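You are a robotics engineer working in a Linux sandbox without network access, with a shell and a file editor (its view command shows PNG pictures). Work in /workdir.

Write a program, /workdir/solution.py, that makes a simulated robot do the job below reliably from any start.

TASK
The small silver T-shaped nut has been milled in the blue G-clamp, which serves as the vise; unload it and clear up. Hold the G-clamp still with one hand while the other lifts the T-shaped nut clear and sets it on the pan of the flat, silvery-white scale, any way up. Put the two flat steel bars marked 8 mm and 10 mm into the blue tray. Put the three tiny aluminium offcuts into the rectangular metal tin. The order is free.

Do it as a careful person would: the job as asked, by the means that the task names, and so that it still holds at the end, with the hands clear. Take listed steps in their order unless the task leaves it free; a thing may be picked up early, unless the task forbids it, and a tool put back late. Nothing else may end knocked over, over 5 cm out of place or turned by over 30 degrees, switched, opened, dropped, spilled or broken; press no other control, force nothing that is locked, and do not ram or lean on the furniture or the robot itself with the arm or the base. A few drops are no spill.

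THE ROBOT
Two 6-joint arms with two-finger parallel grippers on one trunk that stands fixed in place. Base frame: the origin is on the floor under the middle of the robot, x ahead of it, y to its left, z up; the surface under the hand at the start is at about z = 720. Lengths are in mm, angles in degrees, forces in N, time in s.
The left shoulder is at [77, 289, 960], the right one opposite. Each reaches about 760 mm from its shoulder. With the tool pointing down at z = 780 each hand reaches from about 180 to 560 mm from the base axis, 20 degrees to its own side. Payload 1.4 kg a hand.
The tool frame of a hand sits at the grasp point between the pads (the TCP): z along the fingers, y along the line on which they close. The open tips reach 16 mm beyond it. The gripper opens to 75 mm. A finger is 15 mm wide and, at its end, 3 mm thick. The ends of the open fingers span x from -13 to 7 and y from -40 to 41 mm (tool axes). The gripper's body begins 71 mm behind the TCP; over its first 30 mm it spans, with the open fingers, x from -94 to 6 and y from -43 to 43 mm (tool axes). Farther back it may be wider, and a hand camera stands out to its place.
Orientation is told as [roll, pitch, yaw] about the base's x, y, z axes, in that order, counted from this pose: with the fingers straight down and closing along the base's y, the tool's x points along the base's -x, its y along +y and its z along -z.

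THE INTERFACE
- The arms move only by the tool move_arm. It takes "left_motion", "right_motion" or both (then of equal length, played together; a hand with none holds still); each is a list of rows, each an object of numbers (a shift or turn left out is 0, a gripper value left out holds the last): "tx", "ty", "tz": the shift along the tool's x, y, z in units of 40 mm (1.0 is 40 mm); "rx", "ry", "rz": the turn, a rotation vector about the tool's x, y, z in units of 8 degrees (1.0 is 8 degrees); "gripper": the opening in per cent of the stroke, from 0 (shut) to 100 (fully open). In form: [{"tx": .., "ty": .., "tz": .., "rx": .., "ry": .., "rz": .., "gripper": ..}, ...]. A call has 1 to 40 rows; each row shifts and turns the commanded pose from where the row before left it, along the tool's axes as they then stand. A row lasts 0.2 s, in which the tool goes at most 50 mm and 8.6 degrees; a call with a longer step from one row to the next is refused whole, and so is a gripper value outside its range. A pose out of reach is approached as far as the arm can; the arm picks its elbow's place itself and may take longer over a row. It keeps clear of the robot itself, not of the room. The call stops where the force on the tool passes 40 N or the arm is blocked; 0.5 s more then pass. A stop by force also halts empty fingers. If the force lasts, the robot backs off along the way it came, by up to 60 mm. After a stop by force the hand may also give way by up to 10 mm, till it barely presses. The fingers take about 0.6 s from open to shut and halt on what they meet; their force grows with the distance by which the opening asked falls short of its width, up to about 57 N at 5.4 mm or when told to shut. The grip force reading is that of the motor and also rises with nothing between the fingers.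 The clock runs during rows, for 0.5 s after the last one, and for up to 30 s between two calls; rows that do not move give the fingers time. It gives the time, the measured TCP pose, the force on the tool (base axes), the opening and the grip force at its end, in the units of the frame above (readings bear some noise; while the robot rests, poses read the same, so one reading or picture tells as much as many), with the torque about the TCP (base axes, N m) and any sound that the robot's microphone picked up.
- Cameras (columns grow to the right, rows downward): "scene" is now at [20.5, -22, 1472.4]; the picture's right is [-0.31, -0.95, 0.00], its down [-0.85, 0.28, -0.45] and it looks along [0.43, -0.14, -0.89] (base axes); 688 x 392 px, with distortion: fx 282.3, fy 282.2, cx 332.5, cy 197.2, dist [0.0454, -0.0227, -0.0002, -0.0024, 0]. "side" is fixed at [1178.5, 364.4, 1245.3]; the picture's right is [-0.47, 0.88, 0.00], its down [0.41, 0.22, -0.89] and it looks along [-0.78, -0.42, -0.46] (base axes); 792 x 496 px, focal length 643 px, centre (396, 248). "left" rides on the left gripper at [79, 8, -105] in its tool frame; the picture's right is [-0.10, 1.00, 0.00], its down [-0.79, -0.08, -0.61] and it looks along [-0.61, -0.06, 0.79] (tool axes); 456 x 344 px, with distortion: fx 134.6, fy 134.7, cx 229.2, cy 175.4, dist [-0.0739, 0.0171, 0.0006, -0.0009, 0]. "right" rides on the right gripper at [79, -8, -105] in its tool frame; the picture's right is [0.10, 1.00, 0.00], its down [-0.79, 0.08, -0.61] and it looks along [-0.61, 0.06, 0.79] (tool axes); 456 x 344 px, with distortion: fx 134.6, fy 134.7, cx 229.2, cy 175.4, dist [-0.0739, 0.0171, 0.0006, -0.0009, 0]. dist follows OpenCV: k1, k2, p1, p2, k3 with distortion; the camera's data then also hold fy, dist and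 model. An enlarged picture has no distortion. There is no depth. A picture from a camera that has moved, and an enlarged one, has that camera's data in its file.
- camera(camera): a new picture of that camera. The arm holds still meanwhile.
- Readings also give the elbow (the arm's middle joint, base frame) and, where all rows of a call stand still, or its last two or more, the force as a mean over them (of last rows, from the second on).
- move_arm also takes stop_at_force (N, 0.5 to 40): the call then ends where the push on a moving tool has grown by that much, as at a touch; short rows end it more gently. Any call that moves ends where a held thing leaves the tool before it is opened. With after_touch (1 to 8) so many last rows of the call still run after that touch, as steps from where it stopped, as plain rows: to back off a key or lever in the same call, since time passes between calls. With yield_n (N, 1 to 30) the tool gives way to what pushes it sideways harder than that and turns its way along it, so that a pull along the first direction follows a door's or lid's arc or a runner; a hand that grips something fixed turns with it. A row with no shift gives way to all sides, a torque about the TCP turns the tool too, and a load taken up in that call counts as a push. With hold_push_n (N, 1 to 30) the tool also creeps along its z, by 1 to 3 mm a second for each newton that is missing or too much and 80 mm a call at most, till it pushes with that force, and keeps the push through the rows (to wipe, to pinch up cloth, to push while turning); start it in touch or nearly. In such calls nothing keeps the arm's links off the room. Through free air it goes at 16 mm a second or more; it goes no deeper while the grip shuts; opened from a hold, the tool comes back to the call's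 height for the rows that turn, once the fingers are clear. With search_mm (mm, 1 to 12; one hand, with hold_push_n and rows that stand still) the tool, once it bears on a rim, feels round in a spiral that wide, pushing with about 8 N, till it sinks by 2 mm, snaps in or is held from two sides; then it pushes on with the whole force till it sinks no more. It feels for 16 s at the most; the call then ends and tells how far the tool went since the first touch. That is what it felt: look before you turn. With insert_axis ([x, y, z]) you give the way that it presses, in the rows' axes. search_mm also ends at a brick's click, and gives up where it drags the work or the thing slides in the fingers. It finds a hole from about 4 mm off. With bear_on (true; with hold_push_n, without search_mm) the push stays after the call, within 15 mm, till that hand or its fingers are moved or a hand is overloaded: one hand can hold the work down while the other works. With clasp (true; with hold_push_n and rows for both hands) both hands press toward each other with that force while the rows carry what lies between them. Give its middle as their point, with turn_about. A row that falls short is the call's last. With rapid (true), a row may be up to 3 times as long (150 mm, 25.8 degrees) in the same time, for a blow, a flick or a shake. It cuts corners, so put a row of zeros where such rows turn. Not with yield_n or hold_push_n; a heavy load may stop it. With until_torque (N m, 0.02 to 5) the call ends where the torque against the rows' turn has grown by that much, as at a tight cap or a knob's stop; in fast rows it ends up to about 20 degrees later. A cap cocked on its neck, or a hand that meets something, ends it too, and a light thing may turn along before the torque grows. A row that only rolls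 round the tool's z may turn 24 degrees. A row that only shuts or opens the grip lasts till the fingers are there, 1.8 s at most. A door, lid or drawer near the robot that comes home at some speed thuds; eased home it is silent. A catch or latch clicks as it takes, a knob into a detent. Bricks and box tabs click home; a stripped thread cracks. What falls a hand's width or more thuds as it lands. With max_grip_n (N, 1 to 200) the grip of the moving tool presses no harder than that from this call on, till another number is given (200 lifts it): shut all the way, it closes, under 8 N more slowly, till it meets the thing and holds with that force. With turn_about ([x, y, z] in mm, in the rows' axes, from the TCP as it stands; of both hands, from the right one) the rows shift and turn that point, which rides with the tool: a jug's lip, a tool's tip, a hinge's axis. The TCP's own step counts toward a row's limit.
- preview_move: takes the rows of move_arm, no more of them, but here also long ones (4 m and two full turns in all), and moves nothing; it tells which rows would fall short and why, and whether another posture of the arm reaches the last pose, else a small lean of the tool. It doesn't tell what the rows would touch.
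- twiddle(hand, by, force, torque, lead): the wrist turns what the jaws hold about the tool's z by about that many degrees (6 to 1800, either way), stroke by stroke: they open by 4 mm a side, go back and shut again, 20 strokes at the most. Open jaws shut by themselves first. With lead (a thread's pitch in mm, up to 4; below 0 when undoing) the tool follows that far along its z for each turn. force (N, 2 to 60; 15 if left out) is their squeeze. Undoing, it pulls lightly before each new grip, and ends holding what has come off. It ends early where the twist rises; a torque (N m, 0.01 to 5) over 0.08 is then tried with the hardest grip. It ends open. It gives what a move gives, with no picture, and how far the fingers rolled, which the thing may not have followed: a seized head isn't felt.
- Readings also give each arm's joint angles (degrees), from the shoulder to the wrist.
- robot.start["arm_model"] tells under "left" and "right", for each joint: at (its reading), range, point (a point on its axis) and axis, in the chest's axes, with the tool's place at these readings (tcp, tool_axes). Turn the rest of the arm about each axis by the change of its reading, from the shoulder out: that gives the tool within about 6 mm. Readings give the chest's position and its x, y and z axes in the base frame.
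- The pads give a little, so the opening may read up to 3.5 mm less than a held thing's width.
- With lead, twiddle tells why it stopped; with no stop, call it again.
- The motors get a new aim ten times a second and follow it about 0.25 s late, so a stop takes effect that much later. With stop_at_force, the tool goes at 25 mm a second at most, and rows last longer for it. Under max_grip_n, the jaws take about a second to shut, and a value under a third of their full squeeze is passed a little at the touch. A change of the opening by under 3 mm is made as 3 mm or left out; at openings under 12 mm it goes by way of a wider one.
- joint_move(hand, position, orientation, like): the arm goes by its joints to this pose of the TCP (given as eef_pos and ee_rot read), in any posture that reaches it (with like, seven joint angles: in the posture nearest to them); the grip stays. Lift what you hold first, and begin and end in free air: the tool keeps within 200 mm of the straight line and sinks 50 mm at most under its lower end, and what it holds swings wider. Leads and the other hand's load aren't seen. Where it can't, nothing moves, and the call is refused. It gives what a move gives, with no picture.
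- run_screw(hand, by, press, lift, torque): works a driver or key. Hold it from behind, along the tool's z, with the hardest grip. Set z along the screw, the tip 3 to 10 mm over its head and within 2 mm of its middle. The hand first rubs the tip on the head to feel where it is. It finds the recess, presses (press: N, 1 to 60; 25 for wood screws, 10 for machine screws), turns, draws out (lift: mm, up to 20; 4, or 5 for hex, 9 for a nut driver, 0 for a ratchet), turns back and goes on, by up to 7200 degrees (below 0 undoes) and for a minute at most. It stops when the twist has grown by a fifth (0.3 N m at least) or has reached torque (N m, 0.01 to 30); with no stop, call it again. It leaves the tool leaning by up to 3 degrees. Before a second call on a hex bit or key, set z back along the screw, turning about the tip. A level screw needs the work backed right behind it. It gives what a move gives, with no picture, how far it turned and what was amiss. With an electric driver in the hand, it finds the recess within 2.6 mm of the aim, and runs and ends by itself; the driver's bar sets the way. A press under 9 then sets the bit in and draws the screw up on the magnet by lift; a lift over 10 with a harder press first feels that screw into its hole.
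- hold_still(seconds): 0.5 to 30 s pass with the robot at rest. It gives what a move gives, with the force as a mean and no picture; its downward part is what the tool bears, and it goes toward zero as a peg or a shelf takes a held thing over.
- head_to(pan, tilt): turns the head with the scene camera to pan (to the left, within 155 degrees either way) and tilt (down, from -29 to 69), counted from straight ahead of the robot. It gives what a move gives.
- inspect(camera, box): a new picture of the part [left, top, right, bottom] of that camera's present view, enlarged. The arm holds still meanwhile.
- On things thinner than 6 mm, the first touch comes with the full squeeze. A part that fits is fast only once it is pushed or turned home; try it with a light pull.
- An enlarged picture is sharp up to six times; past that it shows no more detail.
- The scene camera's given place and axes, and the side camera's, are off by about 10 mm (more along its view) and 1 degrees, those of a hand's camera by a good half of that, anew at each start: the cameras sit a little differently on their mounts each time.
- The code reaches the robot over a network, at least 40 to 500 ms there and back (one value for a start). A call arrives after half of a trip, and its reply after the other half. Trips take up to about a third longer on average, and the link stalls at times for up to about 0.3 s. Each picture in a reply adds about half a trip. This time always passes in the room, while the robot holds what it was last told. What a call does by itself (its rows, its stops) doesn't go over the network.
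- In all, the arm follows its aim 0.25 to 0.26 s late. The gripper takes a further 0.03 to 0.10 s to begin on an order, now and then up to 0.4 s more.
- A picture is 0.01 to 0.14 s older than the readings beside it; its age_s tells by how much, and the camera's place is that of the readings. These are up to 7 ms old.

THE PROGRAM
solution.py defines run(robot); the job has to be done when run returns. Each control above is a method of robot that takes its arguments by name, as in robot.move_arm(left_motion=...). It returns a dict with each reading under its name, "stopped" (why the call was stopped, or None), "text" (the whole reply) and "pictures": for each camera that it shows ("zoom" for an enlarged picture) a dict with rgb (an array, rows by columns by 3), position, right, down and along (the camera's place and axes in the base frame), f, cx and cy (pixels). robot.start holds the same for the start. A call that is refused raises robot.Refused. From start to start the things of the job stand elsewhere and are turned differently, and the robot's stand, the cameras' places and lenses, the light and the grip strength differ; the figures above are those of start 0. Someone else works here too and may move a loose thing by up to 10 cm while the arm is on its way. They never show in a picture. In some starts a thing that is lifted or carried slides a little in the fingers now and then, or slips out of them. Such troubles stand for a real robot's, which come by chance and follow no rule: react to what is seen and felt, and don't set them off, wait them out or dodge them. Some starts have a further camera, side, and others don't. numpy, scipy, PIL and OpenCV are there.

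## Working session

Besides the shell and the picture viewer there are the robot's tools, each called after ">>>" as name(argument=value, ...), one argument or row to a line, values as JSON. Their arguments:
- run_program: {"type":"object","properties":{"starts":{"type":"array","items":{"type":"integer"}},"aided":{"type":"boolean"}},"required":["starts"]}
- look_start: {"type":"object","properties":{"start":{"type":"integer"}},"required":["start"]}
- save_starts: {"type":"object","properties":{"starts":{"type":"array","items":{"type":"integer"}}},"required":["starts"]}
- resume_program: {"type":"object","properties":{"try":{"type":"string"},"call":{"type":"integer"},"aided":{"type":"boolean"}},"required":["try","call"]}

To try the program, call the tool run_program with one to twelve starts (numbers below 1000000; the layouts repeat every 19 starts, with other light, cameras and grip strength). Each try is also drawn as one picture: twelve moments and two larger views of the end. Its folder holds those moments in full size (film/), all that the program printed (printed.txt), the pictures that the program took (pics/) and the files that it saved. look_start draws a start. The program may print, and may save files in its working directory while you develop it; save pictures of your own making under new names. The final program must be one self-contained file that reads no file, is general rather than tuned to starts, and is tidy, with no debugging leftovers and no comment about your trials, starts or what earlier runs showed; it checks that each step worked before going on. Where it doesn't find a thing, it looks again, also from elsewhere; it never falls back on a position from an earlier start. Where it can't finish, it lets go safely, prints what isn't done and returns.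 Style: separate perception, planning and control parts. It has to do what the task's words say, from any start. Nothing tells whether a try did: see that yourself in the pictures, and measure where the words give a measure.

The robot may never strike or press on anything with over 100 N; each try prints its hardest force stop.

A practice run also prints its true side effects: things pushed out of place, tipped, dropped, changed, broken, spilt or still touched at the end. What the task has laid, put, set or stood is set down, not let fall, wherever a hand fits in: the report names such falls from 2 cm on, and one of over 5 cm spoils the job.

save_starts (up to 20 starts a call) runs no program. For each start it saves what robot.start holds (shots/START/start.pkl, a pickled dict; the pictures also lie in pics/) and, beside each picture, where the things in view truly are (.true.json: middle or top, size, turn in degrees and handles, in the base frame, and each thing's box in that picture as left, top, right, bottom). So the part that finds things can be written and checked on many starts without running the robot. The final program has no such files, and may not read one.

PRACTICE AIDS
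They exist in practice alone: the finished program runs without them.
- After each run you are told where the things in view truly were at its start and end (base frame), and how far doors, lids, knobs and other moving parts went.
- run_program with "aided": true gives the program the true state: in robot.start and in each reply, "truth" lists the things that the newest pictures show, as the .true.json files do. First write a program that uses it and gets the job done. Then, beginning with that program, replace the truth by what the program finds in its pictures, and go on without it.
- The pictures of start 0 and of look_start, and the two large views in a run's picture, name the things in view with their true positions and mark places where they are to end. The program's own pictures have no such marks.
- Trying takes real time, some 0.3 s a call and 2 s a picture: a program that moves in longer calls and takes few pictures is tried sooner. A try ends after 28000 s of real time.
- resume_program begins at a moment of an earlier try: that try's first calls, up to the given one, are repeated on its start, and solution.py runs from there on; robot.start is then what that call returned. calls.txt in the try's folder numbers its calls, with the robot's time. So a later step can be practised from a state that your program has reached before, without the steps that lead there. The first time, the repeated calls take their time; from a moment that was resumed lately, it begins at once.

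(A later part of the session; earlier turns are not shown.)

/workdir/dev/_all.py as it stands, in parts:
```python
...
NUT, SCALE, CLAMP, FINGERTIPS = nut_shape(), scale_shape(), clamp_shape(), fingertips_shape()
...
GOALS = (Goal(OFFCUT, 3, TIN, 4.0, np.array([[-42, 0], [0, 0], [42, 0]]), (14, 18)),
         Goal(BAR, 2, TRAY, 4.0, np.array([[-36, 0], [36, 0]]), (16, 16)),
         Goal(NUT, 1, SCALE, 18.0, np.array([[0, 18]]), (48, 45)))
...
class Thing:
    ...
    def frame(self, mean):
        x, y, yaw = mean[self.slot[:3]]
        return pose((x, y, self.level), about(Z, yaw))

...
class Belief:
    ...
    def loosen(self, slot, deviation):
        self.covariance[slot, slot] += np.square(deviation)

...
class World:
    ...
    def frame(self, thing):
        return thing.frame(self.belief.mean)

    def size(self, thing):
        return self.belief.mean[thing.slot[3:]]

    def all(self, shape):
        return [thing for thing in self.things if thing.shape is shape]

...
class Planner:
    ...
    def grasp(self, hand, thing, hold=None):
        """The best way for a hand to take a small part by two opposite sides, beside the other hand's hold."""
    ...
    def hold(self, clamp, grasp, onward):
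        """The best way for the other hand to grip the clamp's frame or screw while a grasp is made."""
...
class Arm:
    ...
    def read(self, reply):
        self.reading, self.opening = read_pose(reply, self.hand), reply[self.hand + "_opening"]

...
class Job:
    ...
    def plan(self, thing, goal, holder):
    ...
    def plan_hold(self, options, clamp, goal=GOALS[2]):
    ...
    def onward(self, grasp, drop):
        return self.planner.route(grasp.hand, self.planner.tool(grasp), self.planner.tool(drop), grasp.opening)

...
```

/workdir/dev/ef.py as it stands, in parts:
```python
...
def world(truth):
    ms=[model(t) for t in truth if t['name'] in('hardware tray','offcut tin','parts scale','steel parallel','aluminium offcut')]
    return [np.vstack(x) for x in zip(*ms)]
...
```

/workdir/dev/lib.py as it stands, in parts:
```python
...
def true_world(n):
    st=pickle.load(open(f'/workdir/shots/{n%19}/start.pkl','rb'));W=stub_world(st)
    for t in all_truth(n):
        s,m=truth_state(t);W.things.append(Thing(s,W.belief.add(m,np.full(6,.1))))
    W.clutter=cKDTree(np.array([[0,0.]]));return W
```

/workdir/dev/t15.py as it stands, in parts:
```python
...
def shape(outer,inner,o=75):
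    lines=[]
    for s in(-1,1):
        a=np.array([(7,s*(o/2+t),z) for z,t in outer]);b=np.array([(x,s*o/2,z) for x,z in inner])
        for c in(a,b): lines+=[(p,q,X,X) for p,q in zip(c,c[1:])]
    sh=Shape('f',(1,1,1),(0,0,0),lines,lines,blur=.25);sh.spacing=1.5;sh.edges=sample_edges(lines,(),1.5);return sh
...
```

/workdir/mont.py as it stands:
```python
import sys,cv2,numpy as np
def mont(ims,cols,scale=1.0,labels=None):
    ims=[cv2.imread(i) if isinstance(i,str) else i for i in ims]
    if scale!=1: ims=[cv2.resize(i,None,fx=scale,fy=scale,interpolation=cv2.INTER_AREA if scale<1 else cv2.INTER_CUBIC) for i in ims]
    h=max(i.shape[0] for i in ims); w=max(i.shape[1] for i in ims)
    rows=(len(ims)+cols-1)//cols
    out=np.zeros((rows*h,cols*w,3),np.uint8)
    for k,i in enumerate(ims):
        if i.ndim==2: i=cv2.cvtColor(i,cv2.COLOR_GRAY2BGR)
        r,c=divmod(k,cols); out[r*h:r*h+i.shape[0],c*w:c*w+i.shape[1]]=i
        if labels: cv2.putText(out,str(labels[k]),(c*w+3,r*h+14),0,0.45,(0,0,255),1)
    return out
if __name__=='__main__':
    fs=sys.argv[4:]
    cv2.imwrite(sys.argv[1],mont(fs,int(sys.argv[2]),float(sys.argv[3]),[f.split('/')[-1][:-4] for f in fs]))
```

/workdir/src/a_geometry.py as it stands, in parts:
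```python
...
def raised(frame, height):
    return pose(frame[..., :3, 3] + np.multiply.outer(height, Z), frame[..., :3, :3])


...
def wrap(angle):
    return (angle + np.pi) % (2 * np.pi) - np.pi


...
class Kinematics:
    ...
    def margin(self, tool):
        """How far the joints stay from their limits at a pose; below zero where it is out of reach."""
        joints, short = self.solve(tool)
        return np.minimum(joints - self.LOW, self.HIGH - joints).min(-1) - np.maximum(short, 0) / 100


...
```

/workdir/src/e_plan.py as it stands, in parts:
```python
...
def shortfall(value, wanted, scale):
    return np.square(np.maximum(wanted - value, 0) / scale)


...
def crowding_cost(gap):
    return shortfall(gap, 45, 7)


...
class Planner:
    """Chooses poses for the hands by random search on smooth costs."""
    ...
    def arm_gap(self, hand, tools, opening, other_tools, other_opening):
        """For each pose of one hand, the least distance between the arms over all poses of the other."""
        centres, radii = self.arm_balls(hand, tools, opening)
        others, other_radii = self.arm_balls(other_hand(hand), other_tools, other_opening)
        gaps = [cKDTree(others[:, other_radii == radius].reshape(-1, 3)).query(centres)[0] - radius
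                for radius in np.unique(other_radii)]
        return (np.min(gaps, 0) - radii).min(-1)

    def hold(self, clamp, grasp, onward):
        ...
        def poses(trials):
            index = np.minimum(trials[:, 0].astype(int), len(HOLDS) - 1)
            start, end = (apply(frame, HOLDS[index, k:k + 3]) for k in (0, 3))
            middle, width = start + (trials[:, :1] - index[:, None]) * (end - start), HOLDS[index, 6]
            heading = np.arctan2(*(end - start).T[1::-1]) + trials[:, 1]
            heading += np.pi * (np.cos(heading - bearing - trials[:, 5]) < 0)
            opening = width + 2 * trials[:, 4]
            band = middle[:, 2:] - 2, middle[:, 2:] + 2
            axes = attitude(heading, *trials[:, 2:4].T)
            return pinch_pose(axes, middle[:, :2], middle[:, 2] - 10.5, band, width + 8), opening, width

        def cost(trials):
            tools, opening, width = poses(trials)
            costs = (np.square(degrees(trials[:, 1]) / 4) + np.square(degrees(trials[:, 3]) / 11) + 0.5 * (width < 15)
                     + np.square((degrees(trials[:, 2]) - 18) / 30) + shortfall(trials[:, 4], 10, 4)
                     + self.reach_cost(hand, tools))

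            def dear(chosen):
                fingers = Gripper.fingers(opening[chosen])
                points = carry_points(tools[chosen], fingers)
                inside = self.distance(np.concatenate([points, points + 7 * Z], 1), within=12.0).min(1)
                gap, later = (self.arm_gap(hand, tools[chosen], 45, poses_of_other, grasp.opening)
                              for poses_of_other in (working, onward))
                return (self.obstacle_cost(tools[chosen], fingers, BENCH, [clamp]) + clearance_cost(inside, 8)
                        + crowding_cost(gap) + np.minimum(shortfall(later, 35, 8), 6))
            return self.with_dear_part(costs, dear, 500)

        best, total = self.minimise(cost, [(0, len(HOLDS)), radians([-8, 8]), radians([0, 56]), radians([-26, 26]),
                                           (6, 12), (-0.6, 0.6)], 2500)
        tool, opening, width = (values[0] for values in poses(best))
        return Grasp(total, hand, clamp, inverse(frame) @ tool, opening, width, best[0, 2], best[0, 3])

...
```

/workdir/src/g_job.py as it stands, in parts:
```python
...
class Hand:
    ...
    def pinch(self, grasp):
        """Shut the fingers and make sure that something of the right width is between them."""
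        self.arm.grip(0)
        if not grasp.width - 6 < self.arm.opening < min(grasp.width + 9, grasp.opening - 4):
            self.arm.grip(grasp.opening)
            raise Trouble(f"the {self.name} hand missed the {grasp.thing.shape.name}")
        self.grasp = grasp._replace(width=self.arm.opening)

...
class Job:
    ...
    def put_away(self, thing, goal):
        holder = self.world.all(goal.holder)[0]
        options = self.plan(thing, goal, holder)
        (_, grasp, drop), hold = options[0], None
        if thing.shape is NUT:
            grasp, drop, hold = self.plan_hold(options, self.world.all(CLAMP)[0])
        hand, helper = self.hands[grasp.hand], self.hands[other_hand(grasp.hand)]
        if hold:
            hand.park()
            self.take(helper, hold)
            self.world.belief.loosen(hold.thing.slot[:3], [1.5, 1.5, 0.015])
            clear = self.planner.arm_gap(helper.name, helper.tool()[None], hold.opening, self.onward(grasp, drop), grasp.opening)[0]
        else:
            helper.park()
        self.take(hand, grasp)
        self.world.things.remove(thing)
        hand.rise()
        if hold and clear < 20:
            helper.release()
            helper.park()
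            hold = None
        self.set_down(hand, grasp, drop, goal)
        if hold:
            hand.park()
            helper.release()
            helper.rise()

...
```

```bash
cd /workdir; cat dev/dbg.py; cat dev/solution_dev.py; cat dev/lib.py; cat dev/t20.py; cat dev/t24.py; ls runs dev
```

```text
"""Development wrapper: logs calls, draws overlays, compares with truth."""
from lib import *
import lib, traceback, builtins
G=lib.__dict__
S=dict(t=0,truth={},n=0,job=None)
def log(*a):
    with open('dbg.txt','a') as f: builtins.print('[%d %.0fs]'%(S['n'],S['t']),*a,file=f)
def slim(r):
    r=dict(r)
    if r.get('pictures'): r['pictures']={c:dict(p,rgb=cv2.imencode('.png',p['rgb'])[1] if 0 else None) for c,p in r['pictures'].items()}
    return r
class Rec2:
    def __init__(s,robot):
        s.r=robot;s.start=robot.start;s.Refused=robot.Refused;s.log=[('start',{},robot.start)];s.note(robot.start)
    def note(s,r):
        S['t']=r.get('time_s',S['t'])
        if r.get('truth'):
            T=r['truth'];S['truth']=T
    def __getattr__(s,n):
        def f(**k):
            try: r=getattr(s.r,n)(**k)
            except s.Refused as e:
                log('REFUSED',n,e);raise
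            S['n']+=1;s.note(r);s.log.append((n,k,slim(r)))
            if r.get('stopped'): log('STOPPED',n,r['stopped'])
            for line in r['text'].split('\n'):
                if any(w in line.lower() for w in ('sound','heard','microphone','left the','fell','short')): log('TEXT',n,line[:200])
            return r
        return f
def truths():
    T=S['truth'];out=[]
    if isinstance(T,dict): T=[t for v in T.values() for t in (v if isinstance(v,list) else [v])]
    for t in T:
        if isinstance(t,dict) and t.get('name') in SH and 'centre' in t: out.append(t)
    return out
def err(W,th):
    f=W.frame(th);c=[t for t in truths() if SH[t['name']] is th.shape]
    if not c: return ''
    t=min(c,key=lambda t:np.linalg.norm(np.array(t['centre'][:2])-f[:2,3]));_,m=truth_state(t);d=W.belief.mean[th.slot]-m
    if np.hypot(*d[:2])>120: return ''
    per=np.pi/2 if th.shape is OFFCUT else th.shape.period
    return '(%.1f %.1f %.0f°)'%(d[0],d[1],degrees((d[2]+per/2)%per-per/2))
def wrapm(cls,name,before=None,after=None):
    old=getattr(cls,name)
    def new(s,*a,**k):
        if before: before(s,*a,**k)
        r=old(s,*a,**k)
        if after: after(s,r,*a,**k)
        return r
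    setattr(cls,name,new)
def ob(W,fit,views,*a,**k):
    cv2.imwrite('ob_%03d.jpg'%S['n'],mont([overlay(v,W.things,W.belief.mean,W.locate,1.5) if W.things else v.rgb for v in views],3),[1,85])
    log('observe',views[0].camera,' '.join('%s %.2f/%d%s'%(t.shape.name,fit.support[t],fit.extent[t],err(W,t)) for t in fit.support if fit.extent[t]>3))
wrapm(World,'observe',after=ob)
def fd(W,r,views,shape,*a,**k): log('find',shape.name,' '.join('%s%s'%(W.belief.mean[t.slot[:2]].round(),err(W,t)) for t in r))
wrapm(World,'find',after=fd)
def ac(W,r,trial): log('  accept',trial.thing.shape.name,'%.2f'%trial.likeness,err(W,trial.thing))
wrapm(World,'accept',after=ac)
def gr(A,r,o,*a,**k): log('grip',A.hand,'%.0f -> %.1f'%(o,A.opening))
wrapm(Arm,'grip',after=gr)
def st(H,r,goal,*a,**k):
    T=H.tool();log('  step',H.name,'to',goal[:3,3].round(1),'err',(T[:3,3]-goal[:3,3]).round(1),'ang %.1f'%degrees(apart(T,goal)[1]),'open %.1f'%H.arm.opening)
wrapm(Hand,'step',after=st)
def tv(H,r,goal,*a,**k):
    T=H.tool();log(' travel',H.name,'to',goal[:3,3].round(1),'err',(T[:3,3]-goal[:3,3]).round(1),'open %.1f'%H.arm.opening)
wrapm(Hand,'travel',after=tv)
def desc(W,g):
    T=W.frame(g.thing)@g.local;K=W.models[g.hand].kinematics;y=g.local[:3,1];sk=degrees(wrap(4*np.arctan2(y[1],y[0]))/4)
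    return '%s %s c%.1f l%d r%d s%d m%d o%d w%d'%(g.thing.shape.name,g.hand,g.cost,degrees(g.lean),degrees(g.roll),sk,degrees(K.margin(T)),g.opening,g.width)
wrapm(Job,'take',before=lambda J,h,g,*a,**k:log('TAKE',desc(J.world,g)))
wrapm(Job,'set_down',before=lambda J,h,g,d,*a,**k:log('SET',d.thing.shape.name,'c%.1f'%d.cost,(d.local@inverse(g.local))[:3,3].round()))
def pr(*a): log('PRINT',*a);builtins.print(*a)
G['print']=pr
def main(robot,keep=True):
    R=Rec2(robot);t0=time.time()
    try: G['run'](R)
    except BaseException:
        log(traceback.format_exc());builtins.print(traceback.format_exc()[-900:])
    import resource;log('END cpu %.0f real %.0f mem %d'%(time.process_time(),time.time()-t0,resource.getrusage(0).ru_maxrss/1000))
    if keep: pickle.dump(R.log,open('log.pkl','wb'))
import sys
sys.path.insert(0, '/workdir/dev')
import dbg


def run(robot):
    dbg.main(robot)
import sys,glob,pickle,time,os
sys.path.insert(0,'/workdir')
from mont import mont
_src=''.join(open(f).read() for f in sorted(glob.glob('/workdir/src/*.py')))

if not os.path.exists('/workdir/dev/_all.py') or open('/workdir/dev/_all.py').read()!=_src: open('/workdir/dev/_all.py','w').write(_src)
exec(compile(_src,'/workdir/dev/_all.py','exec'))
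np.set_printoptions(precision=2,suppress=True,linewidth=190)
def load(run):
    L=pickle.load(open(f'/workdir/runs/{run}/log.pkl','rb'));files=sorted(f for f in glob.glob(f'/workdir/runs/{run}/pics/*.png') if not f.split('/')[-1].startswith('000'))
    files=iter(files)
    for i,(n,k,r) in enumerate(L):
        for c,p in (r.get('pictures') or {}).items():
            if i and p['rgb'] is None: p['rgb']=cv2.imread(next(files))[...,::-1].copy()
    return L
def edgeim(v):
    im=v.rgb[...,::-1].copy();p=np.round(v.points).astype(int);im[p[:,1],p[:,0]]=(0,0,255);return im
SH={'g clamp':CLAMP,'t-slot nut':NUT,'steel parallel':BAR,'hardware tray':TRAY,'offcut tin':TIN,'aluminium offcut':OFFCUT,'parts scale':SCALE}
def truth_state(t):
    s=SH[t['name']];yaw=radians(t['yaw']);size=list(t['size'])
    if s is NUT or (s is OFFCUT and size[0]<size[1]): yaw+=np.pi/2;size[:2]=size[1::-1]
    return s,np.r_[t['centre'][:2],yaw,size]
def all_truth(start):
    import json
    th={}
    for f in glob.glob(f'/workdir/shots/{start%19}/pics/*.true.json'):
        for t in json.load(open(f))['things']:
            if t['name']=='parts scale pan':
                a=radians(t['yaw']);t=dict(name='parts scale',centre=list(np.round(np.array(t['top'])+18*np.array([np.sin(a),-np.cos(a),0]))[:2])+[729.],size=[170,220,18],yaw=t['yaw'])
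            if t['name'] in SH: th[(t['name'],tuple(t['centre']))]=t
    if not any(k[0]=='parts scale' for k in th):
        c=[t for t in th.values() if t['name']=='g clamp'][0];a=radians(c['yaw']);th[1]=dict(name='parts scale',centre=list(np.array(c['centre'])+about(Z,a)@[-40,-350,0]),size=[170,220,18],yaw=c['yaw'])
    return list(th.values())
def overlay(v,things,mean,locate,s=1,occ=None):
    im=cv2.resize(v.rgb[...,::-1],None,fx=s,fy=s,interpolation=cv2.INTER_CUBIC)
    tr=Trace(v,things,things if occ is None else occ,mean,locate)
    if len(tr.owner):
        _,_,f=tr.measure(mean,0)
        for u,k in zip(tr.pixels(mean),f): cv2.circle(im,tuple(np.round(((u+.5)*s-.5)*8).astype(int)),6,(0,255,0) if k>0 else (0,0,255),-1,cv2.LINE_AA,3)
    return im
class Rec:
    def __init__(s,robot):
        s.r=robot;s.start=robot.start;s.Refused=robot.Refused;s.log=[('start',{},robot.start)]
    def __getattr__(s,n):
        def f(**k):
            r=getattr(s.r,n)(**k);s.log.append((n,k,r));return r
        return f
    def save(s): pickle.dump(s.log,open('log.pkl','wb'))
def rpy(T): return [float(a) for a in Rotation.from_matrix(T[:3,:3]@DOWN).as_euler('xyz',degrees=True)]

class Stub:
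    def __init__(s,st,h):
        s.kinematics=Kinematics(st['chest position'],h);s.mount=inverse(read_pose(st,h))@View(st['pictures'][h],h).given
def stub_world(st): return World({h:Stub(st,h) for h in HANDS})

def true_world(n):
    st=pickle.load(open(f'/workdir/shots/{n%19}/start.pkl','rb'));W=stub_world(st)
    for t in all_truth(n):
        s,m=truth_state(t);W.things.append(Thing(s,W.belief.add(m,np.full(6,.1))))
    W.clutter=cKDTree(np.array([[0,0.]]));return W
from lib import *
def desc(W,g):
    T=W.frame(g.thing)@g.local;K=W.models[g.hand].kinematics;y=g.local[:3,1];sk=degrees(wrap(4*np.arctan2(y[1],y[0]))/4)
    return '%s c%.1f l%d r%d s%d m%d'%(g.hand[0],g.cost,degrees(g.lean),degrees(g.roll),sk,degrees(K.margin(T)))
for n in map(int,sys.argv[1:]):
    W=true_world(n);P=Planner(W);J=Job.__new__(Job);J.world=W;J.planner=P;out=[];t0=time.time()
    for goal in GOALS[2:]:
        for t in J.loose(goal.part):
            try:
                H=W.all(goal.holder)[0];o=J.plan(t,goal,H);_,g,d=o[0];x=''
                if goal.part is NUT:
                    g,d,h=J.plan_hold(o,W.all(CLAMP)[0]);T=(W.frame(h.thing)@h.local)[None]
                    x=' HOLD '+desc(W,h)+' at %s gap %d %d'%(h.local[:2,3].round(),P.arm_gap(h.hand,T,45,raised(W.frame(t)@g.local,np.array([0,35,70])),g.opening)[0],P.arm_gap(h.hand,T,45,J.onward(g,d),g.opening)[0])
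                out.append(t.shape.name[0].upper()+' '+desc(W,g)+' d%.1f'%d.cost+x)
                f=W.frame(H)@d.local@inverse(g.local);W.things.remove(t);W.things.append(W.new_thing(goal.part,place_of(f),BENCH+goal.floor))
            except Trouble as e: out.append('!! %s %s'%(e,W.frame(t)[:2,3]))
    print(n,'%.0fs'%(time.time()-t0),' | '.join(out))
from lib import *
for run in sys.argv[1:]:
    L=pickle.load(open(f'runs/{run}/log.pkl','rb'));last={};out=[]
    for i,(n,k,r) in enumerate(L):
        for t in r.get('truth') or []:
            if t['name'] in('g clamp','t-slot nut'):
                v=(t['centre'],t['yaw'])
                if last.get(t['name'])!=v: out.append('%d %s %s %s'%(i,t['name'][0],[int(x) for x in v[0]],v[1]));last[t['name']]=v
    print(run,' | '.join(out))
dev:
__pycache__
_all.py
cal0.pkl
dbg.py
ef.py
err0.pkl
err16.pkl
err8.pkl
k1.py
kin0.py
lib.py
o1.txt
o2.txt
solution_dev.py
t1.py
t10.py
t11.py
t12.py
t13.py
t14.py
t15.py
t16.py
t17.py
t18.py
t19.py
t2.py
t20.py
t21.py
t22.py
t23.py
t24.py
t3.py
t4.py
t5.py
t6.py
t7.py
t8.py
t8.txt
t9.py

runs:
002_start1
003_start0
004_start0
005_start0
006_start0
006_start16
006_start8
007_start0
008_start19
008_start20
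008_start21
008_start22
008_start23
008_start24
008_start25
008_start26
008_start27
008_start28
008_start29
008_start31
009_start0
010_start0
011_start0
012_start0
013_start0
014_start0
015_start1
015_start2
015_start3
015_start4
015_start5
015_start6
015_start7
015_start8
```

```bash
cd /workdir; python3 dev/t24.py 014_start0 015_start{1,2,3,4,5,6,7,8} | cut -c1-420; grep -h "TAKE clamp\|TAKE nut" runs/014_start0/dbg.txt runs/015_start*/dbg.txt; cat lay.py | head -30; ls v | head -50
```

```text
014_start0 0 g [550, -82, 733] 0.0 | 0 t [602, -95, 729] -90.0 | 160 g [551, -83, 733] 0.0 | 169 t [602, -96, 729] -89.0 | 170 t [597, -98, 791] -89.0 | 171 t [504, -408, 816] -105.0 | 173 t [504, -410, 792] -106.0 | 174 g [551, -83, 733] 1.0 | 174 t [504, -411, 766] -106.0 | 175 t [504, -411, 756] -106.0 | 176 t [506, -412, 749] -106.0 | 177 t [508, -412, 747] -106.0
015_start1 0 g [550, -65, 733] 0.0 | 0 t [602, -78, 729] -90.0 | 161 g [550, -65, 734] 1.0 | 162 g [551, -65, 734] 1.0 | 168 g [551, -66, 734] 1.0 | 170 t [602, -78, 729] -89.0 | 171 t [598, -78, 794] -89.0 | 172 t [510, -393, 817] -103.0 | 174 t [512, -395, 791] -103.0 | 175 t [509, -394, 765] -103.0 | 176 t [506, -394, 753] -103.0 | 177 t [512, -395, 750] -103.0 | 178 t [512, -396, 747] -102.0 | 184 g [551, -66, 73
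015_start2 0 g [500, -148, 733] 0.0 | 0 t [552, -161, 729] -90.0 | 162 g [500, -153, 733] -3.0 | 171 t [552, -162, 729] -92.0 | 172 t [549, -162, 793] -92.0 | 173 t [461, -478, 816] -117.0 | 175 t [459, -482, 791] -117.0 | 176 t [460, -482, 766] -117.0 | 177 t [461, -483, 755] -117.0 | 178 t [461, -483, 750] -117.0 | 179 t [461, -482, 747] -117.0
015_start3 0 g [550, -108, 733] 0.0 | 0 t [602, -121, 729] -90.0 | 163 g [561, -117, 734] 5.0 | 164 g [562, -119, 733] 5.0 | 194 g [566, -114, 734] 12.0 | 194 t [606, -118, 729] -86.0 | 195 g [566, -114, 733] 12.0 | 203 t [608, -118, 729] -75.0 | 204 t [606, -118, 794] -75.0 | 205 t [514, -437, 817] -109.0 | 207 t [510, -438, 790] -110.0 | 208 g [566, -114, 733] 13.0 | 208 t [511, -439, 764] -110.0 | 209 t [511, -440
015_start4 0 g [550, -145, 733] 0.0 | 0 t [602, -158, 729] -90.0 | 162 g [556, -151, 734] 2.0 | 171 t [601, -162, 729] -93.0 | 172 g [556, -152, 734] 2.0 | 172 t [598, -163, 795] -93.0 | 173 t [507, -476, 819] -115.0 | 175 t [508, -477, 795] -115.0 | 176 t [508, -477, 766] -115.0 | 177 g [557, -152, 734] 2.0 | 177 t [508, -477, 756] -115.0 | 178 t [508, -477, 750] -115.0 | 179 t [508, -477, 747] -115.0 | 185 g [557, 
015_start5 0 g [500, -123, 733] 0.0 | 0 t [552, -136, 729] -90.0 | 164 g [496, -127, 734] -7.0 | 170 g [497, -127, 734] -7.0 | 175 t [554, -134, 731] -90.0 | 176 t [553, -135, 729] -90.0 | 177 g [497, -127, 733] -7.0 | 209 g [497, -127, 733] -6.0 | 210 g [498, -128, 733] -5.0 | 218 t [554, -134, 729] -83.0 | 219 t [551, -135, 792] -83.0 | 220 t [462, -454, 818] -115.0 | 222 t [460, -453, 790] -114.0 | 223 t [460, -45
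015_start6 0 g [550, -240, 733] 0.0 | 0 t [602, -253, 729] -90.0 | 168 g [549, -243, 734] -1.0 | 177 t [603, -251, 729] -92.0 | 178 t [601, -252, 796] -92.0 | 179 t [506, -570, 812] -126.0 | 181 t [508, -571, 790] -126.0 | 182 t [510, -571, 765] -126.0 | 183 t [512, -571, 754] -126.0 | 184 t [510, -570, 748] -126.0 | 185 t [510, -570, 747] -126.0 | 191 g [549, -244, 733] -1.0
015_start7 0 g [500, -101, 733] 0.0 | 0 t [552, -114, 729] -90.0 | 162 g [500, -103, 733] 0.0 | 171 t [552, -114, 729] -89.0 | 172 t [551, -114, 794] -89.0 | 173 t [459, -428, 816] -111.0 | 175 t [458, -430, 792] -111.0 | 176 t [458, -431, 767] -111.0 | 177 t [461, -433, 756] -111.0 | 178 t [460, -432, 751] -111.0 | 179 t [460, -432, 747] -111.0 | 184 g [500, -104, 733] 0.0
015_start8 0 g [500, -86, 733] 0.0 | 0 t [552, -99, 729] -90.0 | 161 g [505, -91, 733] 2.0 | 162 g [506, -91, 733] 2.0 | 170 t [550, -100, 730] -96.0 | 171 g [506, -91, 734] 2.0 | 171 t [547, -101, 793] -96.0 | 172 t [456, -417, 819] -111.0 | 174 t [457, -418, 792] -111.0 | 175 t [457, -418, 766] -111.0 | 176 t [458, -418, 757] -111.0 | 177 t [458, -418, 749] -111.0 | 178 t [458, -418, 747] -111.0 | 182 g [506, -92, 
[148 320s] TAKE clamp left c13.1 l49 r24 s-34 m12 o35 w21
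[160 346s] TAKE nut right c5.8 l20 r4 s1 m5 o46 w21
[149 258s] TAKE clamp left c12.4 l47 r24 s-33 m11 o45 w21
[161 278s] TAKE nut right c9.3 l22 r6 s1 m0 o45 w21
[150 253s] TAKE clamp left c8.1 l34 r-25 s9 m51 o43 w21
[162 273s] TAKE nut right c5.7 l3 r7 s0 m0 o45 w21
[151 267s] TAKE clamp left c14.9 l17 r-26 s35 m39 o40 w21
[182 300s] TAKE clamp left c17.8 l48 r22 s-9 m49 o42 w21
[194 337s] TAKE nut right c15.6 l22 r8 s15 m18 o43 w22
[150 259s] TAKE clamp left c11.4 l9 r-26 s37 m13 o43 w21
[162 279s] TAKE nut right c9.0 l19 r8 s-1 m11 o46 w21
[152 263s] TAKE clamp left c8.8 l46 r-19 s-3 m58 o40 w21
[164 284s] TAKE nut right c6.5 l11 r9 s0 m30 o42 w21
[197 325s] TAKE clamp left c13.3 l49 r26 s-10 m41 o40 w21
[209 364s] TAKE nut right c21.1 l29 r8 s7 m61 o38 w21
[156 285s] TAKE clamp left c11.7 l49 r-25 s-5 m12 o43 w21
[168 307s] TAKE nut right c4.0 l13 r6 s-1 m12 o46 w21
[150 315s] TAKE clamp left c7.0 l45 r-18 s0 m60 o39 w21
[162 339s] TAKE nut right c6.8 l10 r9 s0 m22 o46 w22
[150 257s] TAKE clamp left c13.7 l6 r-24 s39 m37 o43 w21
[161 276s] TAKE nut right c8.6 l12 r8 s-4 m21 o42 w21
import json,pickle,glob,numpy as np,cv2
for s in range(19):
    th={}
    for f in glob.glob(f'shots/{s}/pics/*.true.json'):
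        for t in json.load(open(f))['things']:
            c=t.get('centre',t.get('top'))
            th[(t['name'],tuple(c))]=t
    d=pickle.load(open(f'shots/{s}/start.pkl','rb'))
    print('==',s,list(d['pictures']),d['left_eef_pos'],d['right_eef_pos'],d['head pan, tilt'])
    for k in sorted(th):
        t=th[k]
        if 'tare' in k[0]: continue
        print('   ',k[0],k[1],t.get('size'),t.get('yaw'),t.get('handles',''))
a.png
a0.png
a16.png
a8.png
b.png
c.png
scene0.png
scene1.png
```

View /workdir/start0/pics/000_scene.png

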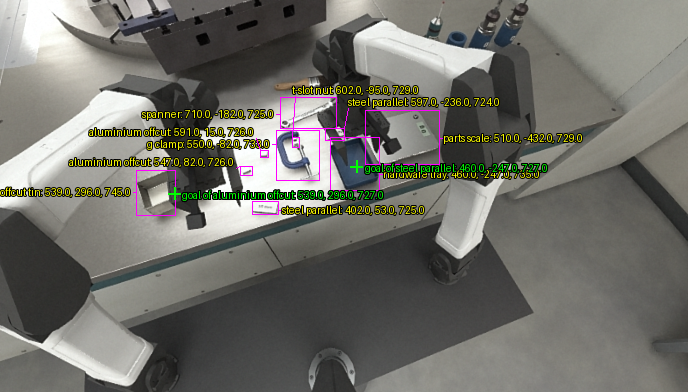

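```bash
cd /workdir; python3 - <<'E'
import re
p='src/e_plan.py';s=open(p).read()
s=s.replace("radians([0, 56]), radians([-26, 26]),","radians([0, 56]), radians([-13, 13]),")
s=s.replace("np.square(degrees(trials[:, 3]) / 11)","np.square(degrees(trials[:, 3]) / 8)")
s=s.replace("return shortfall(gap, 45, 7)","return shortfall(gap, 38, 7)")
s=s.replace("middle[:, 2] - 10.5, band, width + 8)","middle[:, 2] - 10, band, opening)")
open(p,'w').write(s)
E
(python3 dev/t20.py 0 1 2 3 4 5 6 7 8 9 > dev/o1.txt &  python3 dev/t20.py 10 11 12 13 14 15 16 17 18 > dev/o2.txt; wait); cat dev/o1.txt dev/o2.txt
```

```text
0 11s N r c9.1 l21 r9 s0 m14 d0.0 HOLD l c11.2 l49 r-12 s-5 m55 at [-11.  42.] gap 21 27
1 12s N r c11.1 l22 r12 s3 m12 d0.0 HOLD l c9.9 l49 r13 s-12 m36 at [-36.  28.] gap 21 34
2 12s N r c6.8 l11 r7 s4 m26 d0.0 HOLD l c7.8 l49 r13 s-32 m16 at [-30.  34.] gap 25 33
3 12s N r c10.5 l19 r11 s0 m15 d0.0 HOLD l c11.2 l50 r13 s-15 m31 at [-36.  29.] gap 22 35
4 12s N r c8.5 l18 r9 s2 m14 d0.0 HOLD l c11.3 l50 r13 s-15 m21 at [-36.  29.] gap 23 35
5 12s N r c7.3 l13 r9 s5 m29 d0.0 HOLD l c7.3 l50 r12 s-11 m40 at [-37.  27.] gap 26 34
6 15s N r c8.6 l17 r5 s14 m14 d0.0 HOLD l c39.9 l53 r13 s5 m1 at [-41.  16.] gap 27 35
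7 15s N r c6.8 l10 r7 s3 m15 d0.0 HOLD l c7.2 l49 r12 s-33 m21 at [-30.  35.] gap 25 32
8 14s N r c8.0 l13 r8 s7 m20 d0.0 HOLD l c7.1 l47 r13 s-33 m20 at [-32.  32.] gap 25 36
9 17s N r c15.5 l32 r11 s11 m11 d0.0 HOLD l c16.9 l49 r-12 s10 m56 at [-25.  38.] gap 14 29
10 12s N r c7.5 l11 r8 s3 m53 d0.0 HOLD l c7.9 l49 r12 s-32 m32 at [-31.  33.] gap 25 33
11 12s N r c7.4 l13 r8 s3 m14 d0.0 HOLD l c8.2 l49 r13 s-33 m14 at [-31.  32.] gap 24 34
12 12s N l c12.1 l30 r-5 s-25 m61 d3.5 HOLD r c14.6 l42 r13 s0 m12 at [-71. -23.] gap 19 -26
13 12s N r c8.6 l13 r10 s1 m58 d0.0 HOLD l c7.6 l46 r13 s-34 m26 at [-29.  36.] gap 25 36
14 13s N r c7.1 l14 r7 s6 m18 d0.0 HOLD l c6.1 l50 r12 s-10 m38 at [-37.  28.] gap 25 33
15 24s N r c10.9 l20 r11 s3 m14 d0.0 HOLD l c9.0 l49 r12 s-9 m33 at [-37.  26.] gap 21 34
16 13s N r c7.3 l14 r8 s6 m19 d0.0 HOLD l c6.5 l50 r12 s-11 m37 at [-36.  28.] gap 25 34
17 13s N r c7.2 l12 r8 s5 m51 d0.0 HOLD l c7.6 l47 r12 s-33 m30 at [-31.  32.] gap 23 34
18 13s N r c7.7 l10 r7 s5 m43 d0.0 HOLD l c7.1 l48 r12 s-34 m25 at [-30.  34.] gap 24 34
```

```bash
cd /workdir; python3 lay.py | awk '/^== (6|9|12) /{p=1;print;next} /^==/{p=0} p' | cut -c1-150; cat > dev/t25.py <<'E'
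from lib import *
def desc(W,g):
    T=W.frame(g.thing)@g.local;K=W.models[g.hand].kinematics;y=g.local[:3,1];sk=degrees(wrap(4*np.arctan2(y[1],y[0]))/4)
    return '%s c%.1f l%d r%d s%d m%d'%(g.hand[0],g.cost,degrees(g.lean),degrees(g.roll),sk,degrees(K.margin(T)))
for n in map(int,sys.argv[1:]):
    W=true_world(n);P=Planner(W);J=Job.__new__(Job);J.world=W;J.planner=P
    goal=GOALS[2];t=W.all(NUT)[0];H=W.all(SCALE)[0]
    for o in J.plan(t,goal,H):
      print(n,'free',desc(W,o[1]),'d%.1f'%o[2].cost)
      for k in range(2):
        try:
            g,d,h=J.plan_hold([o],W.all(CLAMP)[0]);T=(W.frame(h.thing)@h.local)[None]
            print(n,desc(W,g),'d%.1f'%d.cost,' HOLD '+desc(W,h)+' at %s gap %d %d'%(h.local[:2,3].round(),P.arm_gap(h.hand,T,45,raised(W.frame(t)@g.local,np.array([0,35,70])),g.opening)[0],P.arm_gap(h.hand,T,45,J.onward(g,d),g.opening)[0]))
        except Trouble as e: print(e)
E
sed -i 's/radians(\[0, 56\]), radians(\[-13, 13\]),/radians([0, 56]), radians([-20, 20]),/' src/e_plan.py; python3 dev/t25.py 6 9 12
```

```text
== 6 ['scene', 'right', 'left', 'side'] [273.7, 5.9, 962.4] [305.2, -250.0, 1018.8] [-21.3, 65.4]
    aluminium offcut (453.0, -25.0, 726.0) [20.0, 22.0, 12.0] -172.0 
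    aluminium offcut (558.0, 20.0, 726.0) [26.0, 18.0, 12.0] -69.0 
    aluminium offcut (725.0, 91.0, 726.0) [23.0, 20.0, 12.0] -153.0 
    g clamp (550.0, -240.0, 733.0) [194.0, 99.0, 27.0] 0.0 [[574.0, -202.0, 730.0]]
    hardware tray (430.0, -392.0, 735.0) [160.0, 110.0, 30.0] 13.0 
    offcut tin (415.0, 126.0, 745.0) [150.0, 100.0, 50.0] -141.0 
    parts scale pan (510.0, -572.0, 738.0) [146.0, 140.0] 0.0 
    steel parallel (377.0, -211.0, 725.0) [70.0, 35.0, 10.0] -58.0 
    steel parallel (609.0, -418.0, 724.0) [70.0, 35.0, 8.0] 13.0 
    t-slot nut (602.0, -253.0, 729.0) [22.0, 26.0, 18.0] -90.0 
== 9 ['scene', 'right', 'left', 'side'] [297.5, 152.9, 1006.0] [281.2, -434.1, 958.1] [14.0, 54.8]
    aluminium offcut (396.0, 169.0, 726.0) [20.0, 22.0, 12.0] -56.0 
    aluminium offcut (492.0, 242.0, 726.0) [26.0, 18.0, 12.0] -164.0 
    aluminium offcut (614.0, 298.0, 726.0) [23.0, 20.0, 12.0] -151.0 
    g clamp (550.0, 30.0, 733.0) [194.0, 99.0, 27.0] 0.0 [[575.0, 68.0, 730.0]]
    hardware tray (455.0, -111.0, 735.0) [160.0, 110.0, 30.0] -168.0 
    offcut tin (502.0, 363.0, 745.0) [150.0, 100.0, 50.0] 89.0 
    parts scale (510.0, -320.0, 729.0) [170.0, 220.0, 18.0] 0.0 
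    parts scale pan (510.0, -302.0, 738.0) [146.0, 140.0] 0.0 
    steel parallel (432.0, 117.0, 725.0) [70.0, 35.0, 10.0] -179.0 
    steel parallel (612.0, -150.0, 724.0) [70.0, 35.0, 8.0] -89.0 
    t-slot nut (602.0, 17.0, 729.0) [22.0, 26.0, 18.0] -90.0 
== 12 ['scene', 'right', 'left', 'side'] [281.0, 409.7, 1003.4] [270.8, 22.3, 962.1] [21.3, 56.1]
    aluminium offcut (275.0, 298.0, 726.0) [20.0, 22.0, 12.0] -65.0 
    aluminium offcut (293.0, 343.0, 726.0) [26.0, 18.0, 12.0] -80.0 
    aluminium offcut (556.0, 573.0, 726.0) [23.0, 20.0, 12.0] -54.0 
    ball-nose milling tool (475.0, 692.0, 750.0) [63.0, 63.0, 192.0] 53.0 
    g clamp (527.0, 251.0, 733.0) [194.0, 99.0, 27.0] 45.0 [[517.0, 295.0, 730.0]]
    hardware tray (580.0, 71.0, 735.0) [160.0, 110.0, 30.0] 45.0 
    offcut tin (245.0, 517.0, 745.0) [150.0, 100.0, 50.0] 35.0 
    parts scale pan (733.0, -12.0, 738.0) [146.0, 140.0] 45.0 
    steel parallel (401.0, 124.0, 725.0) [70.0, 35.0, 10.0] -67.0 
    steel parallel (689.0, 146.0, 724.0) [70.0, 35.0, 8.0] -132.0 
    t-slot nut (573.0, 279.0, 729.0) [22.0, 26.0, 18.0] -45.0 
6 free r c0.1 l19 r0 s-2 m26 d0.0
6 r c4.6 l21 r6 s10 m30 d0.0  HOLD l c12.8 l50 r20 s-6 m4 at [-39.  28.] gap 30 39
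6 r c4.9 l23 r8 s7 m34 d0.0  HOLD l c12.9 l51 r19 s-6 m5 at [-39.  30.] gap 29 41
9 free r c1.7 l39 r2 s1 m18 d0.0
9 r c9.8 l32 r12 s6 m12 d0.0  HOLD l c14.1 l49 r19 s-9 m34 at [-38.  29.] gap 23 36
9 r c13.5 l33 r12 s12 m13 d0.0  HOLD l c13.2 l50 r-18 s11 m54 at [-28.  39.] gap 23 37
9 free l c0.4 l33 r0 s-1 m13 d4.0
9 l c26.3 l33 r0 s-2 m10 d3.9  HOLD r c41.3 l50 r-19 s2 m14 at [-17.  43.] gap 1 -58
9 l c25.8 l36 r4 s0 m10 d3.2  HOLD r c39.5 l49 r-19 s9 m27 at [-20.  42.] gap 3 -56
12 free l c0.3 l27 r1 s-2 m44 d4.5
12 l c8.9 l30 r-4 s-25 m60 d3.5  HOLD r c17.6 l42 r19 s1 m14 at [-73. -26.] gap 26 -28
12 l c10.3 l28 r-4 s-25 m58 d4.2  HOLD r c17.8 l43 r18 s4 m16 at [-75. -25.] gap 28 -29
```

```bash
cd /workdir; python3 - <<'E'
p='src/g_job.py';s=open(p).read()
s=s.replace("""            self.world.belief.loosen(hold.thing.slot[:3], [1.5, 1.5, 0.015])
""","""            self.world.belief.loosen(hold.thing.slot[:3], [3, 3, 0.04])
            self.world.belief.loosen(thing.slot[:3], [1.5, 1.5, 0.03])
""")
s=s.replace("if not grasp.width - 6 < self.arm.opening <","if not min(grasp.width - 6, grasp.thing.shape.size[2] - 7) < self.arm.opening <")
open(p,'w').write(s)
E
cp dev/solution_dev.py solution.py
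```

```text
(no output)
```

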